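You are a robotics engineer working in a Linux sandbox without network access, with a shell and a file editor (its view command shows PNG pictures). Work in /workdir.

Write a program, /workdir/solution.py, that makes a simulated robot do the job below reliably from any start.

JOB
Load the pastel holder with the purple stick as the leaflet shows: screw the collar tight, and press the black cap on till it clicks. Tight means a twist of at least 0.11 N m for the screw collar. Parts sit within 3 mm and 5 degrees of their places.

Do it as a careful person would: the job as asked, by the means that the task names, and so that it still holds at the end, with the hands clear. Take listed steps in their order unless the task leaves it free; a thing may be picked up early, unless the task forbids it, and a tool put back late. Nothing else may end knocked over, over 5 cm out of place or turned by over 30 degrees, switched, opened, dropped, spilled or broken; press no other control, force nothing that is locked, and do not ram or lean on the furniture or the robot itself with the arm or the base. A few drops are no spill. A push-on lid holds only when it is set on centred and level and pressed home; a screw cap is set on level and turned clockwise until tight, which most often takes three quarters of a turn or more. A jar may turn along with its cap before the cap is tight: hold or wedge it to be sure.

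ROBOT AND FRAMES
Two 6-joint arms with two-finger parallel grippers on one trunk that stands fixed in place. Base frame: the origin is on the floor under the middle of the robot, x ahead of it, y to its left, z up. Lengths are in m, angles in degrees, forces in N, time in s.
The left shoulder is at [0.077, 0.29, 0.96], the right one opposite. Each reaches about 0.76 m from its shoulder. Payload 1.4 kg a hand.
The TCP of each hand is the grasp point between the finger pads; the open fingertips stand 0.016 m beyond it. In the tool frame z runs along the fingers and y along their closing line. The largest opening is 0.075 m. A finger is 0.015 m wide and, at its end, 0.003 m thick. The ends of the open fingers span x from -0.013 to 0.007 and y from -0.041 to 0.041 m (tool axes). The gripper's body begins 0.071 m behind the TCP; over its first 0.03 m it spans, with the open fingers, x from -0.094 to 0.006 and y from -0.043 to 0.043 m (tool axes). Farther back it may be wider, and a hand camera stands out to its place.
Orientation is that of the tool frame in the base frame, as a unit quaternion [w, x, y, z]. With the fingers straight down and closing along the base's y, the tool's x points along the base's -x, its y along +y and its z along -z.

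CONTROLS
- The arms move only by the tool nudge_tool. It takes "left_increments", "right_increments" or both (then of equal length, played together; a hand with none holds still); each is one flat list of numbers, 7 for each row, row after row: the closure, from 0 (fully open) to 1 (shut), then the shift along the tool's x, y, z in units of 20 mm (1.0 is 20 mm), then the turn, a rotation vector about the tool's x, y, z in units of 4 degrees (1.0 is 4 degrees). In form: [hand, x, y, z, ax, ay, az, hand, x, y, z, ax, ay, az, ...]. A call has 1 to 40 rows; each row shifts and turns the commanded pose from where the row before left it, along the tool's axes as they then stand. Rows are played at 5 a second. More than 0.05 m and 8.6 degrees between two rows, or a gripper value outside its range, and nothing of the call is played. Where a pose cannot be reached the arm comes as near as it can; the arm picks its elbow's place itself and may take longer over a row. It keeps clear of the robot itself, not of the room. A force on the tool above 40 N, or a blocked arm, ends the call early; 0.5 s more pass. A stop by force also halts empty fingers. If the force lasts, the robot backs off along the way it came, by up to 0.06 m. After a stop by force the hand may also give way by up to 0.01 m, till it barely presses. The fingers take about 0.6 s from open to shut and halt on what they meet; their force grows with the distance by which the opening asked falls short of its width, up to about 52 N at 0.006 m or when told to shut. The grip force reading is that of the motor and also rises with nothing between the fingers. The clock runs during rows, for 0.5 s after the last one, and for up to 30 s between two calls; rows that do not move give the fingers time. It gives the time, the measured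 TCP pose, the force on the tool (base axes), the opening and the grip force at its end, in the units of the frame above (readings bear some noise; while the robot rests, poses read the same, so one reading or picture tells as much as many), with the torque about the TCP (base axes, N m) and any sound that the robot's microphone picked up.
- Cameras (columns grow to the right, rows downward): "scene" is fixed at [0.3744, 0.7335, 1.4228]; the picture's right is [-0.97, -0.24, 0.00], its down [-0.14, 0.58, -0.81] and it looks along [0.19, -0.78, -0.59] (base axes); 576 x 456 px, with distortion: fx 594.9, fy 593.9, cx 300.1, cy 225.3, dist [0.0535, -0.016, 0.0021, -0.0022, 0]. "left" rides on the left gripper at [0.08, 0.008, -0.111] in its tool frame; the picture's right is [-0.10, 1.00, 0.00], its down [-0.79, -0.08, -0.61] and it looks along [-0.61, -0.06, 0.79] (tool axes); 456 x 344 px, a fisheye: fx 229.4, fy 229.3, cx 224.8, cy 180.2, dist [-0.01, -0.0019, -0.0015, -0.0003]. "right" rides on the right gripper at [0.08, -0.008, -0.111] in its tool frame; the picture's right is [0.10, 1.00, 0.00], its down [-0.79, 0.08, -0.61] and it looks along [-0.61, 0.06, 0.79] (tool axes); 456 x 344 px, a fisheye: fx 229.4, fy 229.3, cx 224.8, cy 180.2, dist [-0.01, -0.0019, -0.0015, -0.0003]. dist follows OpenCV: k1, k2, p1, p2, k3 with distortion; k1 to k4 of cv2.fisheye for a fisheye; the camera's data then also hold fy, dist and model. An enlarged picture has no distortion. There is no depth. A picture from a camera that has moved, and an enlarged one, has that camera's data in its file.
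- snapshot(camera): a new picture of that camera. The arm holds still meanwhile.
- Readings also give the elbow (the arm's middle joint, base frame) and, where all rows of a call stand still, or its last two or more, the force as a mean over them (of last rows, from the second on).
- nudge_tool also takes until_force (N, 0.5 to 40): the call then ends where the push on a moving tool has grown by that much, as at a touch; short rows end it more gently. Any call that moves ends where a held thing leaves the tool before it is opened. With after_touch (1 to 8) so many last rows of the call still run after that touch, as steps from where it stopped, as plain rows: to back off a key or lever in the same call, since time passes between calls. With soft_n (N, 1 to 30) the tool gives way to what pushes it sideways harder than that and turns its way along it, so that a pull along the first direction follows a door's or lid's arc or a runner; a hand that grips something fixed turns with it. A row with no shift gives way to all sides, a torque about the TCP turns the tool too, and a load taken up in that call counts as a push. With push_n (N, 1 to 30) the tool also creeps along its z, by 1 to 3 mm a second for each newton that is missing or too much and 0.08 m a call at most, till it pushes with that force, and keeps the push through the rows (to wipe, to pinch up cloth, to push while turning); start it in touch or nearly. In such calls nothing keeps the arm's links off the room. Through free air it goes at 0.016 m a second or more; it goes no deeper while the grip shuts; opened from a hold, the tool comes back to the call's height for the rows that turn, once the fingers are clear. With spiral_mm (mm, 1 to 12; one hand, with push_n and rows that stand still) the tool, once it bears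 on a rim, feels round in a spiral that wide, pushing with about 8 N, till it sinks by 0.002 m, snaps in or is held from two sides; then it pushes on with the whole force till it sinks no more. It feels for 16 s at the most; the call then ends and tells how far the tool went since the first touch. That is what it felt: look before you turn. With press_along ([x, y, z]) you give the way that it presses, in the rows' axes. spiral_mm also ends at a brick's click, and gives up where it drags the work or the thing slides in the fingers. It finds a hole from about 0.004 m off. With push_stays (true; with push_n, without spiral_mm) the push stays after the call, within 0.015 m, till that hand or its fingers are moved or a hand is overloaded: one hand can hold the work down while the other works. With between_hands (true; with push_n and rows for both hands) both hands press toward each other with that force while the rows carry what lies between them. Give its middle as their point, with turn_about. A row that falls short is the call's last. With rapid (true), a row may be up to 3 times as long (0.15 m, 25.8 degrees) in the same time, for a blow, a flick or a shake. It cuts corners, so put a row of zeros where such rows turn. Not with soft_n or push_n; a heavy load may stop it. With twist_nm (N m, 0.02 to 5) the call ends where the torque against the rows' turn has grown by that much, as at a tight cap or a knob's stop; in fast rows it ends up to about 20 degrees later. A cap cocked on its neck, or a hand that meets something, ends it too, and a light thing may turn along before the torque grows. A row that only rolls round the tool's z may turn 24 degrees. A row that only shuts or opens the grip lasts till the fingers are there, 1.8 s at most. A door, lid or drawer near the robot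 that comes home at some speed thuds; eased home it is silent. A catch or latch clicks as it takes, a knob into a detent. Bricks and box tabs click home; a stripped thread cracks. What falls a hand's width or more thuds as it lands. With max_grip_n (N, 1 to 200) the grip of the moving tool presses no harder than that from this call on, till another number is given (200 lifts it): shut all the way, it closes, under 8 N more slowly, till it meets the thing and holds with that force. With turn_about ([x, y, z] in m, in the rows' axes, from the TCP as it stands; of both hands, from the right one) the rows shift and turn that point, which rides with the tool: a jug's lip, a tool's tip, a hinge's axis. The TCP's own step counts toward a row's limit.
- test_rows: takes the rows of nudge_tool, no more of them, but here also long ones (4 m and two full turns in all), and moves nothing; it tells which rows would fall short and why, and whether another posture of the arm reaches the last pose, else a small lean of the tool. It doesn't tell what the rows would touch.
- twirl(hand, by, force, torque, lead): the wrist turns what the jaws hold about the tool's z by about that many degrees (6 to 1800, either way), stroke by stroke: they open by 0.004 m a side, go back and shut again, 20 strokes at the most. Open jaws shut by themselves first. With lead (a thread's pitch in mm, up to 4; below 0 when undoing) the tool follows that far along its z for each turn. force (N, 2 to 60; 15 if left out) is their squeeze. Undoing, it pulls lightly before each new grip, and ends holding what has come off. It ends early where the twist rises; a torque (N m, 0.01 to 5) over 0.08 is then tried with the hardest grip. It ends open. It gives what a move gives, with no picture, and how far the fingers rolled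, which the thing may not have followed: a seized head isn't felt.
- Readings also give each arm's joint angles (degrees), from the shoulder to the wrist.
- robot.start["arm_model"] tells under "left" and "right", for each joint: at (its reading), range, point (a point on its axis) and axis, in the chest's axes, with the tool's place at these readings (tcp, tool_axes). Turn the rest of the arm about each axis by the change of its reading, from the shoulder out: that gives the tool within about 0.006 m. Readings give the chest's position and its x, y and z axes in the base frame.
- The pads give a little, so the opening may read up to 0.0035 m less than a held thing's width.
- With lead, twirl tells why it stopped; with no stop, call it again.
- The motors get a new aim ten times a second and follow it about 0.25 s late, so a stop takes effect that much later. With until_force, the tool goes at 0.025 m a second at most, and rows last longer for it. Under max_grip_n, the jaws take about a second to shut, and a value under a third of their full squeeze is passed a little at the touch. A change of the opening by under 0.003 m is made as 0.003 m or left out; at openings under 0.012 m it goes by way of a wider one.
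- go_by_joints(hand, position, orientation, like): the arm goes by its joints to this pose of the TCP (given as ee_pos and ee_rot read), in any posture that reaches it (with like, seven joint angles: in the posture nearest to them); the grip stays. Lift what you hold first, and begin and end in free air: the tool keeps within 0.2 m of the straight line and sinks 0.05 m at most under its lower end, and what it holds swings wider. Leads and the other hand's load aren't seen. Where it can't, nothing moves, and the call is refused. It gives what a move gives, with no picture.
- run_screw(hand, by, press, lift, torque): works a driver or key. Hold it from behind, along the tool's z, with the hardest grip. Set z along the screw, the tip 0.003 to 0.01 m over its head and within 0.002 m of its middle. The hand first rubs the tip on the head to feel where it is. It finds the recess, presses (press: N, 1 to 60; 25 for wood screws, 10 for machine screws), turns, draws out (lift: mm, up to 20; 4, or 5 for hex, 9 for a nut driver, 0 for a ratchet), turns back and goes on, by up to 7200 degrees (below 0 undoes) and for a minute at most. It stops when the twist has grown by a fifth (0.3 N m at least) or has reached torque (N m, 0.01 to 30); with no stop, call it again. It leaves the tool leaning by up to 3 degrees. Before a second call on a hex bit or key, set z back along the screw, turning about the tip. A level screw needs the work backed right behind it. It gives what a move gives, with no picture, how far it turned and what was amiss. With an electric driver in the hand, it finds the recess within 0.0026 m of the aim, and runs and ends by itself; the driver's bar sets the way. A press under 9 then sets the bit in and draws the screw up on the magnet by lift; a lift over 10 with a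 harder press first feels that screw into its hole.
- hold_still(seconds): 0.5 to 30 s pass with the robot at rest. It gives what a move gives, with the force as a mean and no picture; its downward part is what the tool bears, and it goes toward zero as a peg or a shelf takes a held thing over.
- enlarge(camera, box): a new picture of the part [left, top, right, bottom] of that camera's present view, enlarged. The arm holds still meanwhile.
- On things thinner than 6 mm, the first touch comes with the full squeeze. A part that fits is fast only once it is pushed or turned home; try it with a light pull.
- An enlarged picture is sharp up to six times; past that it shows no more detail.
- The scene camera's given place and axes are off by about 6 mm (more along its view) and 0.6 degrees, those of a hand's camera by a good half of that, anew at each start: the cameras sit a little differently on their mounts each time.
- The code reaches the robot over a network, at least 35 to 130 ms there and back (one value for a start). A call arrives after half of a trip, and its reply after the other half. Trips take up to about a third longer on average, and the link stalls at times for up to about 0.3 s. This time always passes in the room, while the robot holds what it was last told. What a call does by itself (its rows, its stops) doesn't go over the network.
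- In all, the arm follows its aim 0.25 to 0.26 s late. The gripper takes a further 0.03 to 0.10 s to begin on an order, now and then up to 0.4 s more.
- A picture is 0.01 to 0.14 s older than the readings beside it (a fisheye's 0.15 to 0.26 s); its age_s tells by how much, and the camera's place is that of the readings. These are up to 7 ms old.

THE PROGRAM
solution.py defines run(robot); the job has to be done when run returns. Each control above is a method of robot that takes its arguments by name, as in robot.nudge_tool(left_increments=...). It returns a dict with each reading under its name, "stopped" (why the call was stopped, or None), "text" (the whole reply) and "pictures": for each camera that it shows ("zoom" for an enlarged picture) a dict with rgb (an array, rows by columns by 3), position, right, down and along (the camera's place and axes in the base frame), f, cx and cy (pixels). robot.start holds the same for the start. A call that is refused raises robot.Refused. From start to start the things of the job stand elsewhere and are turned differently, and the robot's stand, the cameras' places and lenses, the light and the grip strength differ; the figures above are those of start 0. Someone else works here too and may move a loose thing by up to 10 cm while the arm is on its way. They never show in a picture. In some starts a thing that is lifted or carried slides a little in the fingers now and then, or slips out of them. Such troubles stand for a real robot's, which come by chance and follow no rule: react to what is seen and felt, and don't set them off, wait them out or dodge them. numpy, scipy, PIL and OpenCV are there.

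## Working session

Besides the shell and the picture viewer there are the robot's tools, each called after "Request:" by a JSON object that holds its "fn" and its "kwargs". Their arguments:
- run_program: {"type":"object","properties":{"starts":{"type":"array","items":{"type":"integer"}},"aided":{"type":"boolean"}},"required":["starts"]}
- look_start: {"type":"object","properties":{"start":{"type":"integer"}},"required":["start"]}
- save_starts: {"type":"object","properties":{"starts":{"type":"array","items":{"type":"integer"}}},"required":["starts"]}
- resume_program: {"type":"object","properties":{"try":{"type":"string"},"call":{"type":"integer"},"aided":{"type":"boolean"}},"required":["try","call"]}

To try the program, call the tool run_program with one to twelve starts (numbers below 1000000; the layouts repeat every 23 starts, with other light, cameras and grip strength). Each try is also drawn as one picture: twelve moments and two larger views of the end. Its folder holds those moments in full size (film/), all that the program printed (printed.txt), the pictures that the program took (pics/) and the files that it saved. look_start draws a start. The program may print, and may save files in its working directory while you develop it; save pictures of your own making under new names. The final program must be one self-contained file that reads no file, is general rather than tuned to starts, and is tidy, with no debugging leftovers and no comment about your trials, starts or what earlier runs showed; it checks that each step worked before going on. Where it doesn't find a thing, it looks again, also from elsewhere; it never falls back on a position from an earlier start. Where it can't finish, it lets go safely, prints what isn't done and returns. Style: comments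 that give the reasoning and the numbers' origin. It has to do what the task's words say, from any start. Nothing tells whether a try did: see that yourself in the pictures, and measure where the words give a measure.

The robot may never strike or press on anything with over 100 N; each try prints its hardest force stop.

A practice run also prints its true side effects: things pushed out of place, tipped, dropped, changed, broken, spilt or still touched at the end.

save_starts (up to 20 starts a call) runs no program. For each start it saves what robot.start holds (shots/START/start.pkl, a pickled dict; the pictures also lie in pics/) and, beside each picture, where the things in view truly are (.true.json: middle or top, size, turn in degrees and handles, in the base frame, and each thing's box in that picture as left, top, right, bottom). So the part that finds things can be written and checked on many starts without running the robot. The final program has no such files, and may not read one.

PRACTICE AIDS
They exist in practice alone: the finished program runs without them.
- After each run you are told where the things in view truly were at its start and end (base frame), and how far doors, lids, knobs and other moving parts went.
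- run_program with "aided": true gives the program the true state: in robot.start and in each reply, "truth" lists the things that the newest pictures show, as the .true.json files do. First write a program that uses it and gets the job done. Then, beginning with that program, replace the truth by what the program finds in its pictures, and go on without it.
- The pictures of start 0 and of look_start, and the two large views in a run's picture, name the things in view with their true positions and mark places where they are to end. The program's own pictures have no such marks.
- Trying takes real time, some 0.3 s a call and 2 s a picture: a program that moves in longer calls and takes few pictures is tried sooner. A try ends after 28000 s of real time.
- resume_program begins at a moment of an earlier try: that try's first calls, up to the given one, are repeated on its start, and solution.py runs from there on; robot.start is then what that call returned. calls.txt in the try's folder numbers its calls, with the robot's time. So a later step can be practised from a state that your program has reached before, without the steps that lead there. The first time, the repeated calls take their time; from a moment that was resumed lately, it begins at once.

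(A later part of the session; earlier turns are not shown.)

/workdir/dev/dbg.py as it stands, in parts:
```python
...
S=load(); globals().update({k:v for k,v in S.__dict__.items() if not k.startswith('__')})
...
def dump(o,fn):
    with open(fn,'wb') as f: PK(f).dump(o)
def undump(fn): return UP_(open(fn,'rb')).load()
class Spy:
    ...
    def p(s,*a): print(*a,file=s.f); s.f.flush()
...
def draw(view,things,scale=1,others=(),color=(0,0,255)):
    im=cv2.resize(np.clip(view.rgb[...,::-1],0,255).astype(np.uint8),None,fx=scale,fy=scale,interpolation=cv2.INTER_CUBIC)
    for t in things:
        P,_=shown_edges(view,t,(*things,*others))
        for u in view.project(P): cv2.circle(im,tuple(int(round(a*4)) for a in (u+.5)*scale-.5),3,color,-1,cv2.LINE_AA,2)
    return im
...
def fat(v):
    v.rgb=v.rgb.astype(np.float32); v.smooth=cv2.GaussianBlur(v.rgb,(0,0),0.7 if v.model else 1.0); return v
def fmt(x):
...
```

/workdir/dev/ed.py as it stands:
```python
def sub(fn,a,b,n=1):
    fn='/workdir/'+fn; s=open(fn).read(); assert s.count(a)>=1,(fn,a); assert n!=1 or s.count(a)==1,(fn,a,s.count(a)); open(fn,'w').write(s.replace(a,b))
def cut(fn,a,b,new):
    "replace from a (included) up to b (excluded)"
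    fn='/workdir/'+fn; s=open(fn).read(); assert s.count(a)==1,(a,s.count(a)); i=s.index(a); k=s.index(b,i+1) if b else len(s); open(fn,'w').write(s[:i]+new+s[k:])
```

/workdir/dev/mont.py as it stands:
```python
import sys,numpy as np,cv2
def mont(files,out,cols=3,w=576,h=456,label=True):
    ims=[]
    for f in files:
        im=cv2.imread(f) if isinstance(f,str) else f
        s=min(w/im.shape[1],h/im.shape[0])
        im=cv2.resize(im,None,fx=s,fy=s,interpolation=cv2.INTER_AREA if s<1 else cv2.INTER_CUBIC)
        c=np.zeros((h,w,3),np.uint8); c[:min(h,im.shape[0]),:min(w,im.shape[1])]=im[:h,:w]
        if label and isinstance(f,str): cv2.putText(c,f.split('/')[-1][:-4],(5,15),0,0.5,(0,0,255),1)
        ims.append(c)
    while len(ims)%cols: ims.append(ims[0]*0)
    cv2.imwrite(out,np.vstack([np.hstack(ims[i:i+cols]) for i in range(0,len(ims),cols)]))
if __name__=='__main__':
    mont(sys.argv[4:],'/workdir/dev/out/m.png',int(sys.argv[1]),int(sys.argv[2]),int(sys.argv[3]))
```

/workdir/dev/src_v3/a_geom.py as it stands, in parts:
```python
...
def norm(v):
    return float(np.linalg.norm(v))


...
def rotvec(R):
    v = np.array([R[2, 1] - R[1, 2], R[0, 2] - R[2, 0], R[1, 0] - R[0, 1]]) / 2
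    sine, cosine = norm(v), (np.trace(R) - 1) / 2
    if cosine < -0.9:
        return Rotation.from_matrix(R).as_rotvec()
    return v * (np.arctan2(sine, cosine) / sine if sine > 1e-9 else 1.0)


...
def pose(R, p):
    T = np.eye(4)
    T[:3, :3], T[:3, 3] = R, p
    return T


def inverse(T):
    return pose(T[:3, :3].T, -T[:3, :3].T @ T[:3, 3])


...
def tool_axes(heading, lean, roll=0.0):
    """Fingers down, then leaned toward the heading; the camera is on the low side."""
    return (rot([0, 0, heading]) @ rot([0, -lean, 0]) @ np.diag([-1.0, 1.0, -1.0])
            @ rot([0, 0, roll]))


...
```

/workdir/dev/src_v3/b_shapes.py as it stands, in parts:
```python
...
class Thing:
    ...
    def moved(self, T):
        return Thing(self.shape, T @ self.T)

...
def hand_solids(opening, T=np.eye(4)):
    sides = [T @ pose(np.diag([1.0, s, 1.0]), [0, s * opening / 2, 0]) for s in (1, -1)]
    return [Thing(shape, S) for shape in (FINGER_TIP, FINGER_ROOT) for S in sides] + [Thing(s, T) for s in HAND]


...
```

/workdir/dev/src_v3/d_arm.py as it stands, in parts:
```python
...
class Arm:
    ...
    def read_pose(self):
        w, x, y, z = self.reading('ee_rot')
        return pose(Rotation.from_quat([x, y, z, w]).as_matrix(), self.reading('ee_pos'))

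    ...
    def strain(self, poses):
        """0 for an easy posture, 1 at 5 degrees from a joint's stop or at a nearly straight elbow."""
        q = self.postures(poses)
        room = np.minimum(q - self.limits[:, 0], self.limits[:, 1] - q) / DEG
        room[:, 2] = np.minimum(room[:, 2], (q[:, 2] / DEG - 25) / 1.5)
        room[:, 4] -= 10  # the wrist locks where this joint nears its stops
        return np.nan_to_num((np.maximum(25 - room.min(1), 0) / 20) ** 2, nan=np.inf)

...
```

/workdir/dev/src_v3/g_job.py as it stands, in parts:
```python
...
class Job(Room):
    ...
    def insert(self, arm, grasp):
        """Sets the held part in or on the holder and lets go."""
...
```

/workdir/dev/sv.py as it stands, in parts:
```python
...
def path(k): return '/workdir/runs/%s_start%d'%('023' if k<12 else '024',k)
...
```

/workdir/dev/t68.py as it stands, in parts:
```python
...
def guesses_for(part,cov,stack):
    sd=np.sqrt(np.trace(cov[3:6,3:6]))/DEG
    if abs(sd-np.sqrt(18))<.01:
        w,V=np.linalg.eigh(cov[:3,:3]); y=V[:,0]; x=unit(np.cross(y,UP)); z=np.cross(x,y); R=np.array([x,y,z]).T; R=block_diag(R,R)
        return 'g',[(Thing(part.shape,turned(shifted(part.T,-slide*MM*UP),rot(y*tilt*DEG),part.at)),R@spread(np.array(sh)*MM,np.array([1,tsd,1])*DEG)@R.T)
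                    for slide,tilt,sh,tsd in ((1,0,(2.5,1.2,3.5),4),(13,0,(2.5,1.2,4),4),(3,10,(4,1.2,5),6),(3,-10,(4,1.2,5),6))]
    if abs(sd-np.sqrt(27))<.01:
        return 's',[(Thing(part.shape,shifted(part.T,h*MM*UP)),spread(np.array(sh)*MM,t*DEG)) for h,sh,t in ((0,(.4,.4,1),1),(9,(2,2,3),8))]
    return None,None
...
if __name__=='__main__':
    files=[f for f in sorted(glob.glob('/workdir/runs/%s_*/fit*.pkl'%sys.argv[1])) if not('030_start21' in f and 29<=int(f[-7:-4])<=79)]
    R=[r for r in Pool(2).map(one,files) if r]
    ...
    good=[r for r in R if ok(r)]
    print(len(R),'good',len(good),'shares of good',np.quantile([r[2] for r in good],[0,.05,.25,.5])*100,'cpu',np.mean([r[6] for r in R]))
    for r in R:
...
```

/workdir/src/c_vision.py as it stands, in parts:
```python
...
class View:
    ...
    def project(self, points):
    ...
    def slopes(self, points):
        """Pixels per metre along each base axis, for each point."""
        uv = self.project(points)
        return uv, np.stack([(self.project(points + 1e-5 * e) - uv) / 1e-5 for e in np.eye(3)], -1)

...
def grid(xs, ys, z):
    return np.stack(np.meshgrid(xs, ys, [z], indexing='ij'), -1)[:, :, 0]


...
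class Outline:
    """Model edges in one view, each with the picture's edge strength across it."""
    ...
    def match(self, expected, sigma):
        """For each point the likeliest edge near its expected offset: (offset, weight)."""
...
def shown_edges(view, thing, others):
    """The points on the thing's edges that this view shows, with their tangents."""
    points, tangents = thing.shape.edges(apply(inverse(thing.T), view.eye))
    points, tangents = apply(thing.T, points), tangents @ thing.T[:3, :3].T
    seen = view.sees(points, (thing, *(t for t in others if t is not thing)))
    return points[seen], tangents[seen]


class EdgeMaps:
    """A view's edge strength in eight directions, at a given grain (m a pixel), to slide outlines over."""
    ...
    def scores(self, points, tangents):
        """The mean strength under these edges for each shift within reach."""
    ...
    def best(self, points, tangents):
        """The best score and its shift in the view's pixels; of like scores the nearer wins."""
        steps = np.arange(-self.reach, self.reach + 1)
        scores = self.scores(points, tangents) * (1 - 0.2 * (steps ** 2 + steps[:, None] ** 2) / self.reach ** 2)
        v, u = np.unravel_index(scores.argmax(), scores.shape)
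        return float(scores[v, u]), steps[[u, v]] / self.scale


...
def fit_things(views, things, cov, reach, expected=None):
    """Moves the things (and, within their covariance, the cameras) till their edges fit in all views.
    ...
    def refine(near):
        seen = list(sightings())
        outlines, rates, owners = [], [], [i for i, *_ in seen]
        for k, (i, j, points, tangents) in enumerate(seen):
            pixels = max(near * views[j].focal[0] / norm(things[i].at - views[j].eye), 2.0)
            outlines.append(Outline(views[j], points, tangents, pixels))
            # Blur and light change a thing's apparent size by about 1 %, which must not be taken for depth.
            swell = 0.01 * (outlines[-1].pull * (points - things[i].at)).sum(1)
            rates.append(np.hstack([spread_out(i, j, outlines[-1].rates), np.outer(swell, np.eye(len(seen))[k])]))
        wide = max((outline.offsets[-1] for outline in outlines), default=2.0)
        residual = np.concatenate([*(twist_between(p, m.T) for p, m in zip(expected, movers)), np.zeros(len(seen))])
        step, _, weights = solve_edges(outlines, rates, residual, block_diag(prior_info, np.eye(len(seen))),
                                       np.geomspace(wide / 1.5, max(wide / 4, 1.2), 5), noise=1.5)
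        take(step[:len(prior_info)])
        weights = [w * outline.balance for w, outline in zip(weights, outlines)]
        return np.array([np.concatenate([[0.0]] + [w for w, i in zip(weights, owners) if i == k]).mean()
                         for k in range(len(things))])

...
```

View /workdir/dev/out/m.png

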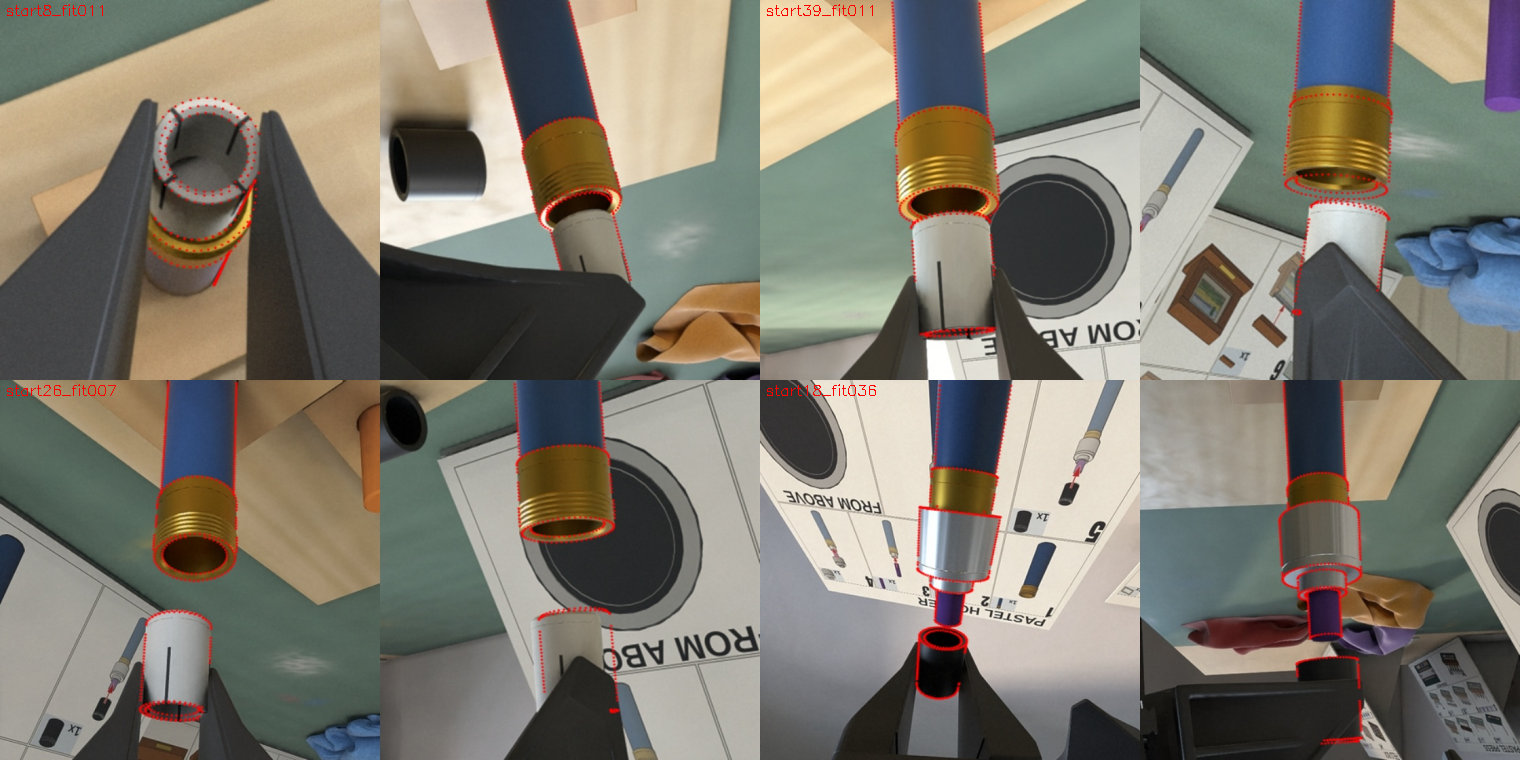

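```bash
cd /workdir/dev; cat > t73.py <<'EOF'
from dbg import *
from mont import mont
views,things,cov,reach,others,truth=undump('/workdir/runs/033_start39/fit011.pkl'); views=[fat(v) for v in views]
v=views[1]; v.cov=EXACT; b0=things[1]
m=EdgeMaps(v,b0.at,0.01); P,T=shown_edges(v,b0,things); sc,sh=m.best(P,T); print(sc,sh)
J=v.slopes(P.mean(0))[1]; b0=b0.moved(pose(np.eye(3),np.linalg.pinv(J)@sh))
for dz in np.arange(-3,3.6,.5):
    b=b0.moved(pose(np.eye(3),dz*MM*UP)); P,T=shown_edges(v,b,things[:1])
    o=Outline(v,P,T,3); w=o.match(np.zeros(len(P)),1.2)[1]
    print(dz,'%.2f %.2f map %.2f'%(w.mean(),(w*o.balance).mean(),m.scores(P,T)[m.reach,m.reach]))
P,T=shown_edges(v,b0,things[:1]); c=v.project(b0.end(1)-.008*UP).astype(int)
im=draw(v,[b0],3); im2=draw(v,[],3); sl=np.s_[max(c[1]*3-330,0):c[1]*3+330,max(c[0]*3-330,0):c[0]*3+330]
mont([im[sl],im2[sl]],'out/m.png',2,660,660); print(v.size,norm(v.eye-b0.end(1))/v.focal[0])
EOF
python t73.py
```

```text
0.36782965644836424 [1.8 0. ]
-3.0 0.27 0.25 map 0.06
-2.5 0.28 0.25 map 0.06
-2.0 0.35 0.33 map 0.06
-1.5 0.29 0.26 map 0.07
-1.0 0.27 0.23 map 0.15
-0.5 0.42 0.42 map 0.29
0.0 0.49 0.50 map 0.37
0.5 0.29 0.25 map 0.27
1.0 0.27 0.22 map 0.12
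1.5 0.28 0.24 map 0.06
2.0 0.25 0.21 map 0.07
2.5 0.25 0.20 map 0.07
3.0 0.25 0.20 map 0.09
3.5 0.28 0.23 map 0.12
[456 456] 0.00021155558816231656
```

View /workdir/dev/out/m.png

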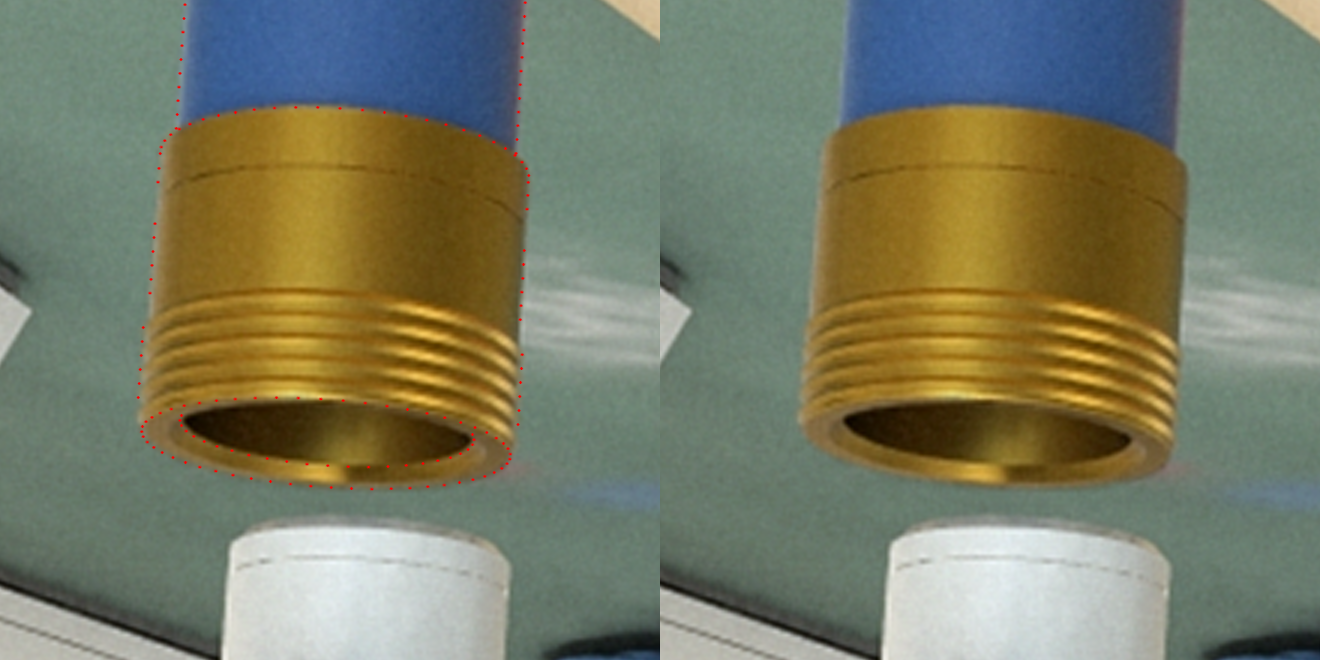

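```bash
cd /workdir/dev; cat > t73.py <<'EOF'
from dbg import *
views,things,cov,reach,others,truth=undump('/workdir/runs/033_start39/fit011.pkl'); views=[fat(v) for v in views]
b=things[1]; u0=[v.project(b.end(1)) for v in views]
print(np.sqrt(np.diag(views[1].cov))*1e3)
se=S.solve_edges
def g(outlines,rates,res,pi,sig,noise=.7):
    print('at',[v.project(b.end(1))-u for v,u in zip(views,u0)],fmt(b),'sig',sig,end=' ')
    r=se(outlines,rates,res,pi,sig,noise); print('w',[round(w.mean(),2) for w in r[2]],'swell',r[0][-2:]); return r
S.solve_edges=g
for v in views: v.screens.append(things[0])
print(fit_things(views,[b],cov[6:,6:],.01))
EOF
python t73.py
```

```text
[2.  2.  2.1 5.4 5.5 5.4]
at [array([-1.6,  4.2]), array([1.7, 0.2])] barrel[485.8  98.1 802. ][ -0.3   0.1 100. ] sig [2.7 2.2 1.8 1.5 1.2] w [np.float64(0.76), np.float64(0.69)] swell [-0.2 -1.2]
at [array([-2.2,  4.2]), array([2.5, 1.4])] barrel[486.9  97.5 801.6][ -1.  -0. 100.] sig [2.  1.8 1.5 1.4 1.2] w [np.float64(0.75), np.float64(0.58)] swell [-0.3 -1.2]
at [array([-2.2,  4.4]), array([2.5, 2. ])] barrel[486.8  97.6 801.7][ -1.1   0.  100. ] sig [1.3 1.3 1.3 1.2 1.2] w [np.float64(0.76), np.float64(0.44)] swell [-0.4 -1.4]
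at [array([-1.6,  4.2]), array([1.7, 0.2])] barrel[485.8  98.1 802. ][ -0.3   0.1 100. ] sig [4.7 3.7 2.9 2.2 1.8] w [np.float64(0.85), np.float64(0.8)] swell [-0.1 -1.3]
at [array([-2.1,  4.2]), array([2.6, 1.5])] barrel[486.9  97.5 801.6][ -1.   0. 100.] sig [3.3 2.6 2.  1.6 1.2] w [np.float64(0.76), np.float64(0.64)] swell [-0.2 -1.2]
at [array([-2.1,  4.3]), array([2.5, 1.6])] barrel[486.8  97.5 801.7][ -0.9   0.  100. ] sig [2.7 2.2 1.8 1.5 1.2] w [np.float64(0.76), np.float64(0.6)] swell [-0.3 -1.3]
at [array([-2.1,  4.5]), array([2.5, 2.1])] barrel[486.7  97.6 801.7][ -1.    0.1 100. ] sig [2.  1.8 1.5 1.4 1.2] w [np.float64(0.76), np.float64(0.54)] swell [-0.4 -1.5]
at [array([-2.1,  4.8]), array([2.6, 4.1])] barrel[486.6  97.7 801.9][ -1.1   0.2 100. ] sig [1.3 1.3 1.3 1.2 1.2] w [np.float64(0.78), np.float64(0.41)] swell [-0.4 -1.4]
[0.5]
```

```bash
cd /workdir; cat > /tmp/e4.py <<'EOF'
import sys; sys.path.insert(0,'/workdir/dev')
from ed import *
sub('src/c_vision.py','(points - things[i].at)).sum(1)','(points - points.mean(0))).sum(1)')
sub('dev/t68.py','((1,0,(2.5,1.2,3.5),4),','((0,0,(1.3,.8,1.3),3),(3,0,(2.5,1.2,3.5),4),')
sub('dev/t68.py',"    print(len(R),","    print('rms',np.sqrt(np.mean([r[3]**2 for r in good],0))*10)\n    print(len(R),")
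sub('dev/t68.py',"if not('030_start21'","if '030_start16' not in f and not('030_start21'")
EOF
python /tmp/e4.py; cd dev; python t68.py '03[03]'
```

```text
rms [5.9 4.6 5.1]
370 good 359 shares of good [43.1 55.2 62.7 69. ] cpu 0.5865014135351347
030_start18/fit035 g cap 0.70 [0.9 3.  0.8] tilt 1 true 1 
030_start18/fit036 g cap 0.76 [-0.2  2.3  1.2] tilt 0 true 1 
030_start18/fit038 g cap 0.74 [-0.   2.4 -0.3] tilt 1 true 1 
030_start4/fit032 g collar 0.51 [-0.8  0.  -0. ] tilt 2 true 2 ok
030_start6/fit007 g collet 0.45 [0.8 0.6 0.1] tilt 1 true 1 ok
030_start6/fit030 s cap 0.15 [122.7 182.3 131.1] tilt 2 true 90 
030_start8/fit011 g collet 0.63 [ 1.  -0.2 -5.4] tilt 2 true 2 
033_start24/fit007 g collet 0.49 [-0.4  0.6  0.5] tilt 1 true 1 ok
033_start24/fit012 g collet 0.43 [-0.4  0.2  0. ] tilt 1 true 1 ok
033_start24/fit017 g collet 0.49 [-0.6  0.7 -0. ] tilt 0 true 2 ok
033_start26/fit007 g collet 0.48 [ 0.8  1.9 -1.2] tilt 1 true 1 
033_start27/fit030 s collar 0.14 [ 54.5 172.8 100.9] tilt 1 true 180 
033_start31/fit017 g stick 0.61 [-0.5 -0.4  8.1] tilt 1 true 1 
033_start33/fit026 s collar 0.51 [-0.5  0.2 -0.9] tilt 1 true 0 ok
033_start37/fit010 s collet 0.51 [-0.9 -0.5 -0.6] tilt 1 true 0 ok
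033_start39/fit039 s cap 0.13 [ 93.8 138.  123.7] tilt 1 true 90 
033_start45/fit038 g cap 0.46 [ 5.3  0.9 19.4] tilt 1 true 2 
033_start45/fit047 s cap 0.26 [555.2 313.5 882.7] tilt 2 true 90 
```

```bash
cd /workdir; grep -h -B3 "PRINT.*body" runs/033_*/log.txt | grep -v "^--" | cut -c1-260 | head -24; grep -h "^PRINT" runs/033_*/log.txt | sed -E 's/[0-9]+/N/g' | cut -c1-170 | sort | uniq -c | sort -rn
```

```text
> inspect (collet) [ 279. -269.  760.] #298
   #299 t483 r [ 263.4 -287.8  852.1] F [ 2.7 -0.8  0. ] M [0.01, -0.02, 0.03] op 74/0  {'right hand out of reach, approached as far as the arm can': "row 5 (row 5: the arm would meet the robot's body; short by 0.004 m and 3.0 degrees)"}
   #300 t484 r go_by_joints [ 262.9 -287.9  852.1] F [0.4 0.3 1. ] M [0.01, -0.04, -0.06] op 74/0  
PRINT the right arm was stopped: row 5 (row 5: the arm would meet the robot's body; short by 0.004 m and 3.0 degrees)
> inspect (collet) [ 285. -284.  760.] #403
   #404 t646 r [ 264.7 -291.8  853.3] F [ 2.6 -1.2  0.3] M [0.04, -0.03, 0.04] op 74/0  {'right hand out of reach, approached as far as the arm can': "row 6 (row 6: the arm would meet the robot's body; short by 0.005 m and 5.0 degrees)"}
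   #405 t647 r go_by_joints [ 264.7 -291.8  853.4] F [-0.6  0.9  0.2] M [0.0, -0.01, 0.0] op 74/0  
PRINT the right arm was stopped: row 6 (row 6: the arm would meet the robot's body; short by 0.005 m and 5.0 degrees)
  CAL left wood_step 62 67 chi 9.3 [-0.2  0.4  0.2] [ 0.1 -0.1  0.1]
   #473 t750 l [258.4 354.1 861.2] F [ 1.3 -0.6  0.8] M [0.02, -0.06, 0.04] op 75/0  {'left hand out of reach, approached as far as the arm can': "row 4 (row 4: the arm would meet the robot's body; short by 0.003 m and 5.0 degrees)"}
   #474 t751 l go_by_joints [258.4 353.7 861.1] F [ 0.4 -0.3  0.3] M [0.0, -0.02, -0.02] op 75/0  
PRINT the left arm was stopped: row 4 (row 4: the arm would meet the robot's body; short by 0.003 m and 5.0 degrees)
  CAL left wood_step 58 65 chi 2.4 [0.1 0.2 0. ] [ 0.  -0.   0.1]
   #543 t852 l [255.5 363.4 859.4] F [1.5 0.1 0. ] M [0.09, -0.06, 0.02] op 75/0  {'left hand out of reach, approached as far as the arm can': "row 4 (row 4: the arm would meet the robot's body; short by 0.003 m and 5.0 degrees)"}
   #544 t853 l go_by_joints [255.4 362.7 859.6] F [-0.8  0.1  0.2] M [-0.01, -0.01, -0.01] op 75/0  
PRINT the left arm was stopped: row 4 (row 4: the arm would meet the robot's body; short by 0.003 m and 5.0 degrees)
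      9 PRINT the collet is nowhere to be seen
      4 PRINT the cap is nowhere to be seen
      3 PRINT the right arm cannot reach [ N.N -N.N  N.N]
      3 PRINT no hand can take the collet where it is
      3 PRINT a move was refused: it found no way there; nothing moved
      3 PRINT Not done: putting the collet in, putting the purple stick in, setting the collar on, screwing the collar tight, setting the cap on, pressing the cap home
      2 PRINT the right arm was stopped: row N (row N: the arm would meet the robot's body; short by N.N m and N.N degrees)
      2 PRINT the left arm was stopped: stopped in row N (left hand): the held thing left the tool; the commanded pose is now the measured one
      2 PRINT the left arm was stopped: row N (row N: the arm would meet the robot's body; short by N.N m and N.N degrees)
      1 PRINT the right arm was stopped: stopped in row N (right hand): the held thing left the tool; the commanded pose is now the measured one
      1 PRINT the right arm was stopped: row N (row N: the arm can't take that pose from this posture; short by N.N m and N.N degrees)
      1 PRINT the right arm cannot reach [N.N N.  N.N]
      1 PRINT the left arm was stopped: stopped in row N (left hand): the arm was blocked (hand on something outside); the commanded pose is now the measured one
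      1 PRINT the collet is not seen as it should be in the fingers
      1 PRINT the collet is not in the fingers
      1 PRINT the collet is no longer where it was
      1 PRINT Not done: setting the cap on, pressing the cap home
```

```bash
cd /workdir; grep -B14 -A3 "PRINT.*stopped in row" runs/033_start31/log.txt runs/033_start27/log.txt runs/033_start39/log.txt | cut -d/ -f2- | sed 's/log.txt//' | grep -v "FIT\|   collet\|   barrel\|   stick\|    collar" | cut -c1-250 | head -70
```

```text
033_start31/-   #455 t769 l [565.2   3.4 927.6] F [ 1.7 -1.6  0.6] M [-0.01, -0.05, -0.05] op 9/0  
033_start31/-   #456 t770 l [564.8   2.9 927.4] F [ 0.9 -1.2  0.5] M [0.01, 0.01, 0.01] op 9/0  
033_start31/-  < miss 0.0019 cpu 0.0
033_start31/-   #457 t772 l [565.3   4.4 926.8] F [ 0.6 -0.5  0.2] M [-0.03, -0.02, -0.03] op 9/0  
033_start31/-   #458 t774 l [565.    4.  926.7] F [-0.5  0.5 -0.3] M [-0.01, -0.03, 0.0] op 9/0  
033_start31/-  < miss 0.0008 cpu 0.0
033_start31/-   #459 t775 l [564.4   4.3 922.7] F [-1.   0.8  0.6] M [0.01, 0.01, 0.0] op 9/0  
033_start31/-   #460 t776 l [564.2   4.2 922.4] F [ 0.5 -0.4  0.5] M [0.02, 0.03, 0.0] op 9/0  
033_start31/-   #461 t778 l [564.3   4.  921.3] F [-1.7  0.3  1.5] M [0.01, 0.06, 0.02] op 9/0  
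033_start31/-   #462 t779 l [564.6   4.1 922.4] F [ 1.  -0.5  1. ] M [0.02, 0.02, -0.05] op 9/0  
033_start31/-  < sink 0.0010 cpu 0.0
033_start31/-   #463 t781 l [563.1   4.5 920. ] F [ 0.3 -0.3  4.9] M [0.02, -0.07, -0.01] op 9/0  
033_start31/-   #464 t782 l [562.6   5.8 917.8] F [ 0.5 -0.5  9.1] M [-0.04, -0.07, 0.04] op 9/0  
033_start31/-   #465 t784 l [566.1   3.3 920.1] F [ 1.6 -1.  14.2] M [-0.01, 0.0, 0.02] op 9/0 STOP stopped in row 5 (left hand): the arm was blocked (hand on something outside); the commanded pose is now the measured one {'heard': 'snap'}
033_start31/:PRINT the left arm was stopped: stopped in row 5 (left hand): the arm was blocked (hand on something outside); the commanded pose is now the measured one
033_start31/-> recover #465
033_start31/-   #466 t786 l [566.4   3.1 920.7] F [-0.  -0.   1.1] M [0.01, 0.01, -0.02] op 9/0  
033_start31/-   #467 t790 l [ 210.7  369.3 1013.2] F [-0.1 -1.1  0.3] M [0.0, 0.03, 0.06] op 9/0  
--
033_start27/-< confirm collar[ 389.9 -134.5  764.4][100.   -0.9  -0. ] cpu 0.1
033_start27/-   #281 t452 r [ 394.7 -138.9  780.5] F [0.9 0.7 0.1] M [-0.01, -0.01, -0.01] op 52/0  
033_start27/-  < miss 0.0058 cpu 0.0
033_start27/-   #282 t454 r [ 399.2 -136.7  779. ] F [-0.3  0.1  0.2] M [0.02, 0.03, 0.0] op 52/0  
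033_start27/-   #283 t455 r [ 398.9 -136.3  779. ] F [0.4 0.4 0.2] M [0.04, 0.01, 0.0] op 52/0  
033_start27/-  < miss 0.0009 cpu 0.0
033_start27/-   #284 t457 r [ 395.3 -137.7  772.5] F [-1.7 -1.1  1.3] M [0.01, 0.0, 0.0] op 52/0  
033_start27/-   #285 t458 r [ 395.4 -137.6  772.8] F [-0.2  0.  -0.3] M [0.03, 0.0, 0.0] op 52/0  
033_start27/-  < sink -0.0008 cpu 0.0
033_start27/-   #286 t460 r [ 395.3 -137.6  772.8] F [ 0.   0.2 -0.1] M [-0.02, 0.03, -0.02] op 33/24  
033_start27/-   #287 t463 r [ 396.1 -137.4  808.7] F [ 0.9  0.7 -0.3] M [0.04, 0.0, 0.02] op 33/24  
033_start27/-< take None cpu 0.4
033_start27/-> insert right T[-5.1 -6.1 -1. ] z[ 63.7  75.9 -13.1] x[ -8.4 -10.  -99.1] #287
033_start27/-   #288 t466 r [454.3 -94.8 848.8] F [0.5 0.  0.1] M [0.0, 0.03, 0.0] op 0/0 STOP stopped in row 6 (right hand): the held thing left the tool; the commanded pose is now the measured one 
033_start27/:PRINT the right arm was stopped: stopped in row 6 (right hand): the held thing left the tool; the commanded pose is now the measured one
033_start27/-> recover #288
033_start27/-   #289 t467 l [ 223.9  372.4 1007.4] F [-0.3  0.3 -0.4] M [0.01, 0.0, -0.03] op 32/0  
033_start27/-   #290 t468 r [454.3 -94.8 848.7] F [ 0.3 -0.   0.1] M [-0.01, -0.02, 0.02] op 0/0  
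--
033_start39/-   #201 t344 l [ 373.4 -119.5  791.9] F [ 0.5 -0.6  0.7] M [0.01, -0.02, -0.01] op 52/0  
033_start39/-> confirm left collar[ 387.6 -135.2  759.2][ -0.2 -30.8  95.1] #201
033_start39/-< confirm collar[ 385.7 -136.3  759.4][ -0.3 -30.7  95.2] cpu 0.1
033_start39/-   #203 t346 l [ 370.5 -124.3  770.3] F [-0.4  0.  -0.1] M [0.0, 0.01, -0.03] op 52/0  
033_start39/-  < miss 0.0059 cpu 0.0
033_start39/-   #204 t348 l [ 373.6 -130.3  771.9] F [-0.3  0.4 -0.2] M [-0.07, 0.0, -0.04] op 52/0  
033_start39/-   #205 t349 l [ 373.8 -130.3  771.9] F [-0.5  0.2  0.2] M [0.01, 0.01, -0.01] op 52/0  
033_start39/-  < miss 0.0007 cpu 0.0
033_start39/-   #206 t351 l [ 371.9 -128.3  764.3] F [-1.8  3.   1.4] M [0.02, -0.02, 0.01] op 52/0  
033_start39/-   #207 t352 l [ 371.9 -128.5  764.8] F [-0.3  0.6  0.1] M [0.03, -0.02, -0.02] op 52/0  
033_start39/-  < sink 0.0006 cpu 0.0
033_start39/-   #208 t355 l [ 371.8 -128.5  764.7] F [-0.3  0.2  0. ] M [0.02, 0.03, 0.0] op 33/26  
033_start39/-   #209 t356 l [ 373.2 -129.   802. ] F [ 1.4 -1.2 -0.4] M [0.02, -0.03, 0.03] op 20/0 STOP stopped in row 6 (left hand): the held thing left the tool; the commanded pose is now the measured one 
033_start39/:PRINT the left arm was stopped: stopped in row 6 (left hand): the held thing left the tool; the commanded pose is now the measured one
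033_start39/-> recover #209
033_start39/-   #210 t358 l [ 373.3 -128.9  801.6] F [-0.6  0.4  0.2] M [-0.02, 0.01, 0.0] op 0/0  
033_start39/-   #211 t360 l [ 374.  -118.2  845.9] F [-0.4 -1.5  0.3] M [-0.04, -0.01, 0.03] op 0/0  
--
033_start39/-   #502 t931 l [355.1 -36.3 778.8] F [ 0.5 -0.7 -0.1] M [-0.03, 0.09, -0.04] op 45/0  
033_start39/-   #503 t932 l [354.8 -36.6 778.7] F [-0.2 -0.  -0.2] M [0.01, -0.01, 0.01] op 45/0  
033_start39/-  < miss 0.0019 cpu 0.0
033_start39/-   #504 t934 l [354.  -34.6 778.7] F [-0.4  0.5 -0.4] M [-0.07, 0.03, -0.04] op 45/0  
033_start39/-   #505 t935 l [353.8 -34.8 778.7] F [ 0.3  0.4 -0.1] M [0.01, -0.01, 0.01] op 45/0  
033_start39/-  < miss 0.0007 cpu 0.0
033_start39/-   #506 t937 l [352.3 -31.9 772. ] F [-1.6  0.6  1.5] M [0.0, 0.0, 0.0] op 45/0  
033_start39/-   #507 t938 l [352.4 -32.  772.4] F [ 0.3 -0.5 -0.1] M [0.0, -0.01, 0.0] op 45/0  
033_start39/-  < sink 0.0009 cpu 0.0
033_start39/-   #508 t941 l [352.2 -32.  772.3] F [ 0.7 -1.  -0.1] M [-0.01, 0.03, -0.02] op 26/16  
033_start39/-   #509 t943 l [352.  -31.5 809.9] F [-0.6  1.3 -0.7] M [-0.02, -0.03, -0.02] op 26/16  
033_start39/-< take None cpu 1.7
033_start39/-> insert left T[ 1.9 10.9  6.6] z[-16.  -91.  -38.3] x[ -6.6 -37.7  92.4] #509
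033_start39/-   #510 t946 l [376.2 -15.  872. ] F [-0.5 -0.3  0.2] M [0.03, 0.02, 0.02] op 0/2 STOP stopped in row 6 (left hand): the held thing left the tool; the commanded pose is now the measured one 
```

```bash
cd /workdir; for f in runs/03[03]_*/log.txt; do if grep -q snap $f; then echo -n "$(echo $f | cut -d/ -f2) "; grep -B3 -m1 snap $f | grep "#" | sed -E 's/.* ([lr]) \[ *([0-9.]+) +(-?[0-9.]+) +([0-9.]+) *\] F \[ *(-?[0-9.]+) +(-?[0-9.]+) +(-?[0-9.]+) *\].*/\1 x\2 z\4 F\7;/' | tr '\n' ' '; echo; fi; done; grep -h -B2 "found no way" runs/033_*/log.txt | cut -c1-200
```

```text
030_start12 l x520.2 z933.3 F2.; l x517.8 z930.8 F5.6; l x515.3 z927.9 F8.9; 
030_start18 r x569. z923.4 F1.1; r x568.4 z921.1 F7.; r x567.9 z919.1 F11.; 
030_start21 l x562. z932.6 F0.6; l x560.7 z929.9 F5.; l x558.2 z926.6 F8.6; 
030_start5 l x522.1 z917.8 F4.5; l x521.6 z916.7 F8.; l x519.8 z914.6 F12.1; 
030_start9 l x517.5 z923.4 F5.2; l x516.6 z921.9 F9.3; l x515.2 z920. F14.2; 
033_start26 l x516.5 z922.1 F4.9; l x515.8 z920.7 F7.9; l x514.9 z918.7 F12.5; 
033_start27 l x519.3 z919.7 F5.2; l x518.4 z918.7 F8.1; l x517.2 z916.7 F12.3; 
033_start29 r x566.2 z923.6 F5.2; r x565.4 z921.8 F8.6; r x563.6 z919.2 F13.2; 
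033_start31 l x563.1 z920. F4.9; l x562.6 z917.8 F9.1; l x566.1 z920.1 F14.2; 
033_start33 l x519.2 z925.8 F1.6; l x518.2 z923.8 F6.6; l x517.3 z921.5 F10.2; 
033_start36 l x518.2 z922.6 F4.6; l x517.1 z921.5 F7.5; l x515.9 z919.6 F13.6; 
033_start37 l x471.8 z921.3 F5.8; l x471.5 z920.5 F7.8; l x473.3 z918.8 F13.7; 
033_start39 l x473.3 z920.7 F3.8; l x472.5 z920. F7.2; l x472.3 z918.5 F11.4; 
   #475 t752 l [258.4 353.6 861.1] F [ 0.4 -0.5 -0.2] M [-0.01, -0.01, -0.02] op 75/0  
   #476 t753 l [258.2 352.8 876.6] F [-0.2  0.  -2.5] M [-0.01, -0.05, -0.05] op 75/0  {'left hand out of reach, approached as far as the arm can': "row 3 (row 3: the arm would meet the robot's body; 
PRINT a move was refused: it found no way there; nothing moved
   #477 t754 l [257.8 352.7 876.6] F [-1.   1.4 -2.5] M [-0.01, -0.01, -0.04] op 75/0  {'left hand out of reach, approached as far as the arm can': "row 1 (row 1: the arm would meet the robot's body; 
PRINT a move was refused: it found no way there; nothing moved
--
   #545 t854 l [255.4 362.6 859.6] F [0.1 0.1 0. ] M [0.0, 0.02, 0.0] op 75/0  
   #546 t856 l [255.4 361.5 876.9] F [ 0.   0.5 -1.8] M [0.01, -0.05, -0.07] op 75/0  {'left hand out of reach, approached as far as the arm can': "row 3 (row 3: the arm would meet the robot's body; s
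PRINT a move was refused: it found no way there; nothing moved
```

```bash
cd /workdir; ls shots | head -30 | tr '\n' ' '; ls runs/033_start44/film | head -3; ls runs/033_start44/*.png; cat dev/t40.py
```

```text
0 1 10 11 12 13 14 15 16 17 18 19 2 20 21 22 3 4 5 6 7 8 9 00_0s.png
01_123s.png
02_280s.png
runs/033_start44/film.png
from sv import *
from t20 import R
POSES=undump('/workdir/dev/poses.pkl')
def job(k):
    fn='/tmp/job%d.pkl'%k
    if not os.path.exists(fn):
        b,w,z,at,tr=survey(k); from t28 import fixtures
        V=list(w.values()); dump((b,find_border(V,b,fixtures(b),paper,.09,.3)[1],find_border(V,b,fixtures(b),mat,-.3,-.115)[1],at),fn)
    b,L,E,at=undump(fn); from t20 import truth
    c=truth(k)['loading board']['centre']; D=pose(np.eye(3),[c[0],c[1],BOARD_Z])@inverse(b)
    j=Job(R(k)); j.rig.board=D@b; j.leaflet=D@L; j.edge=D@E; tr=truth(k)
    for s in PARTS:
        axis=UP if s is STICK or tr[NAMES[s]]['tilt']==0 else POSES[k,s.name].moved(D).axis*(-1 if (k,s)==(8,COLLET) else 1)
        if tr[NAMES[s]]['tilt']==90: axis=unit(flat(axis))
        j.loose[s]=standing(s,np.array(tr[NAMES[s]]['centre']),axis)
        if tr[NAMES[s]]['tilt'] in (0,90): j.loose[s]=resting(s,j.loose[s].at,axis,j.floors(j.loose[s].at,0)[0])
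    return j
def lean(g):
    i=inverse(g); return ('END' if abs(g[2,1])>.7 else '%+.0f h%.0f d%.0f'%(np.degrees(np.arctan2(-g[2,0],-g[2,2])),apply(g,np.array([0,0,-(g[:2,3]@g[:2,2])/max(g[:2,2]@g[:2,2],1e-9)]))[2]*1e3,-(g[:2,3]@g[:2,2])/max(g[:2,2]@g[:2,2],1e-9)*1e3))
def sim(j,k):
    out=['%2d: '%k]
    def step(shape,may):
        t=time.time(); cost,arm,g1,g2,rest=j.plan(j.loose[shape],may)
        out[0]+='%s %.1f %s%s%s (%.0fs) '%(shape.name[-6:],cost,arm.hand[0],lean(g1),(' RELAY'+str((rest.axis*10).round().astype(int))) if rest else '',time.time()-t)
        if rest is None or not np.isfinite(cost): return False
        j.loose[shape]=rest; return True
    j.shift=lambda s,m: (step(s,m),out.__setitem__(0,out[0]+'EARLY| '))
    j.make_room()
    for shape in PARTS:
        for n in range(3):
            if not step(shape,True): break
        del j.loose[shape]; j.seated[shape]=SEATS[shape]; out[0]+='| '
    print(out[0],flush=True)
if __name__=='__main__':
  for k in map(int,sys.argv[1:]): sim(job(k),k)
```

```bash
cd /workdir; cat > solution.py <<'EOF'
import sys; sys.path.insert(0,'/workdir/dev')
from dbg import *
def run(robot):
    rig=Rig(robot); arm=rig.arms['left']; rng=np.random.default_rng(0); out=[]
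    while len(out)<350:
        T=pose(tool_axes(rng.uniform(-100,100)*DEG,rng.uniform(-20,75)*DEG),[rng.uniform(.2,.38),rng.uniform(-.15,.45),rng.uniform(.76,.98)])
        if not arm.strain(T[None])[0]<.9: continue
        pts=np.vstack([s.skin for s in hand_solids(OPEN,T)])
        if pts[:,0].min()>.2: continue
        step=inverse(arm.read_pose())@T
        try: r=robot.test_rows(left_increments=[0.,*map(float,step[:3,3]/.02),*map(float,rotvec(step[:3,:3])/(4*DEG))])['text']
        except robot.Refused as e: r='REF '+str(e)
        out.append((T,r))
    dump(out,'body.pkl')
EOF
```

```text
(no output)
```

Request:
{"fn": "run_program", "kwargs": {"starts": [0], "aided": true}}

```text
start 0: the program ran to its end; ended at 16 s after 350 calls; force stops 0; side effects: none; picture: runs/034_start0/film.png
truly, at the start (base frame, m): collet middle [0.523, 0.067, 0.762], turned -34.0 degrees; purple pastel stick middle [0.651, 0.21, 0.775], turned -68.0 degrees; screw collar middle [0.517, -0.136, 0.76], turned -56.0 degrees; holder cap middle [0.482, -0.055, 0.762], turned -81.0 degrees; orange pastel stick middle [0.587, 0.175, 0.775], turned -90.0 degrees; holder barrel middle [0.617, 0.1, 0.8], turned -90.0 degrees; loading board middle [0.587, 0.1, 0.76], turned -90.0 degrees; teal pastel stick middle [0.587, 0.275, 0.775], turned -90.0 degrees
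truly, at the end (base frame, m): collet middle [0.523, 0.067, 0.762], turned -34.0 degrees; purple pastel stick middle [0.651, 0.21, 0.775], turned -68.0 degrees; screw collar middle [0.517, -0.136, 0.76], turned -56.0 degrees; holder cap middle [0.482, -0.055, 0.762], turned -81.0 degrees; orange pastel stick middle [0.587, 0.175, 0.775], turned -90.0 degrees; holder barrel middle [0.617, 0.1, 0.8], turned -90.0 degrees; loading board middle [0.587, 0.1, 0.76], turned -90.0 degrees; teal pastel stick middle [0.587, 0.275, 0.775], turned -90.0 degrees
```

```bash
cd /workdir/dev; cat > t74.py <<'EOF'
from dbg import *
import re,collections
import matplotlib; matplotlib.use('Agg'); import matplotlib.pyplot as plt
D=undump('/workdir/runs/034_start0/body.pkl')
print(collections.Counter(re.sub(r'[\d.]+','N',r)[:200] for T,r in D).most_common(6))
fig,ax=plt.subplots(1,2,figsize=(14,6))
for T,r in D:
    pts=np.vstack([s.skin for s in hand_solids(OPEN,T)]); p=pts[pts[:,0].argmin()]
    c='r' if 'body' in r else 'g' if 'short' not in r else 'k'
    ax[0].plot(p[1],p[0],c+'.'); ax[1].plot(p[2],p[0],c+'.')
ax[0].set_xlabel('y'); ax[1].set_xlabel('z'); ax[0].grid(); ax[1].grid(); plt.savefig('out/m.png',dpi=80)
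EOF
python t74.py
```

```text
Traceback (most recent call last):
  File "/workdir/dev/t74.py", line 3, in <module>
    import matplotlib; matplotlib.use('Agg'); import matplotlib.pyplot as plt
    ^^^^^^^^^^^^^^^^^
ModuleNotFoundError: No module named 'matplotlib'
```

View /workdir/dev/out/m.png

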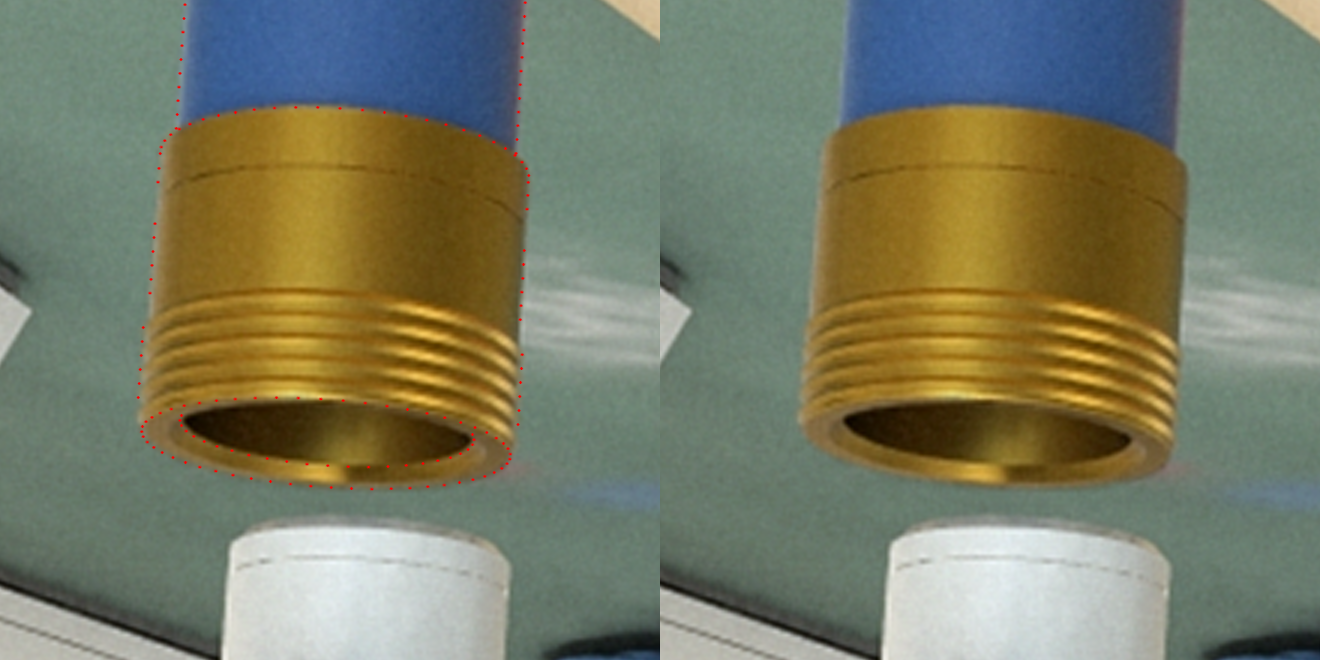

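```bash
cd /workdir/dev; cat > t74.py <<'EOF'
from dbg import *
import re,collections
D=undump('/workdir/runs/034_start0/body.pkl')
for t,n in collections.Counter(re.sub(r'[\d.]+','N',r)[:160] for T,r in D).most_common(6): print(n,t)
rows=[]
for T,r in D:
    pts=np.vstack([s.skin for s in hand_solids(OPEN,T)]); p=pts[pts[:,0].argmin()]
    base=np.array([.077,.29,.96]); d=np.linalg.norm((pts-base)*[1,1,0]+np.maximum(np.abs(pts[:,2:]-.98)-.05,0)*UP,axis=1).min()
    rows.append(('body' in r,'short' in r,p,d))
for flag in (True,False):
    R=[x for x in rows if x[0]==flag and (flag or not x[1])]
    print(flag,len(R))
    for x in sorted(R,key=lambda x:x[2][0]*(-1 if flag else 1))[:16]: print('  ',x[2]*1e3,'%.0f'%(x[3]*1e3))
EOF
python t74.py
```

```text
243 every row is in reach
44 left hand would fall short: row N (row N: the arm would meet the robot's body; short by N m and N degrees; no clear posture reaches the last pose from here; it 
38 left hand would fall short: row N (row N: the arm would meet the other arm; short by N m and N degrees; no clear posture reaches the last pose from here; it doe
10 left hand would fall short: row N (row N: the arm would meet the robot's body; short by N m and N degrees; no clear posture reaches the last pose from here)
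6 left hand would fall short: row N (row N: the arm would meet the robot's body; short by N m and N degrees; another posture of the arm reaches the last pose)
5 left hand would fall short: row N (row N: the arm would meet the other arm; short by N m and N degrees; another posture of the arm reaches the last pose)
True 60
   [152.6 174.  903.1] 94
   [151.8 135.7 836. ] 163
   [149.8  85.5 836.9] 145
   [149.  268.7 867.7] 98
   [148.8 444.4 959.1] 170
   [148.1 212.5 793.2] 141
   [145.1 104.2 886.5] 148
   [143.  282.7 830.5] 118
   [141.2  70.2 858.2] 221
   [137.9 -79.3 797.3] 299
   [137.3  -1.2 881.1] 211
   [137.2 143.3 898.7] 105
   [135.9 -63.2 947.9] 301
   [134.8 397.5 876.6] 90
   [134.2  21.5 930.6] 262
   [133.  163.5 851.1] 122
False 243
   [  34.1   78.3 1048.1] 155
   [ 40.4 185.6 900.4] 92
   [  52.8   84.1 1057.2] 167
   [ 55.3  38.5 937.6] 167
   [ 59.7  26.3 989.6] 210
   [ 64.1  84.3 993.2] 157
   [ 66.9 128.4 951. ] 89
   [  70.7   18.3 1061.9] 214
   [  78.8   31.  1019.5] 209
   [ 80.5 185.9 956. ] 78
   [  80.5  457.8 1022.7] 134
   [ 81.7 -84.6 964.4] 313
   [ 81.8 -10.7 953. ] 275
   [  82.9  370.9 1001.8] 81
   [ 82.9 -14.4 940.8] 267
   [  85.1  -18.  1000.2] 250
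```

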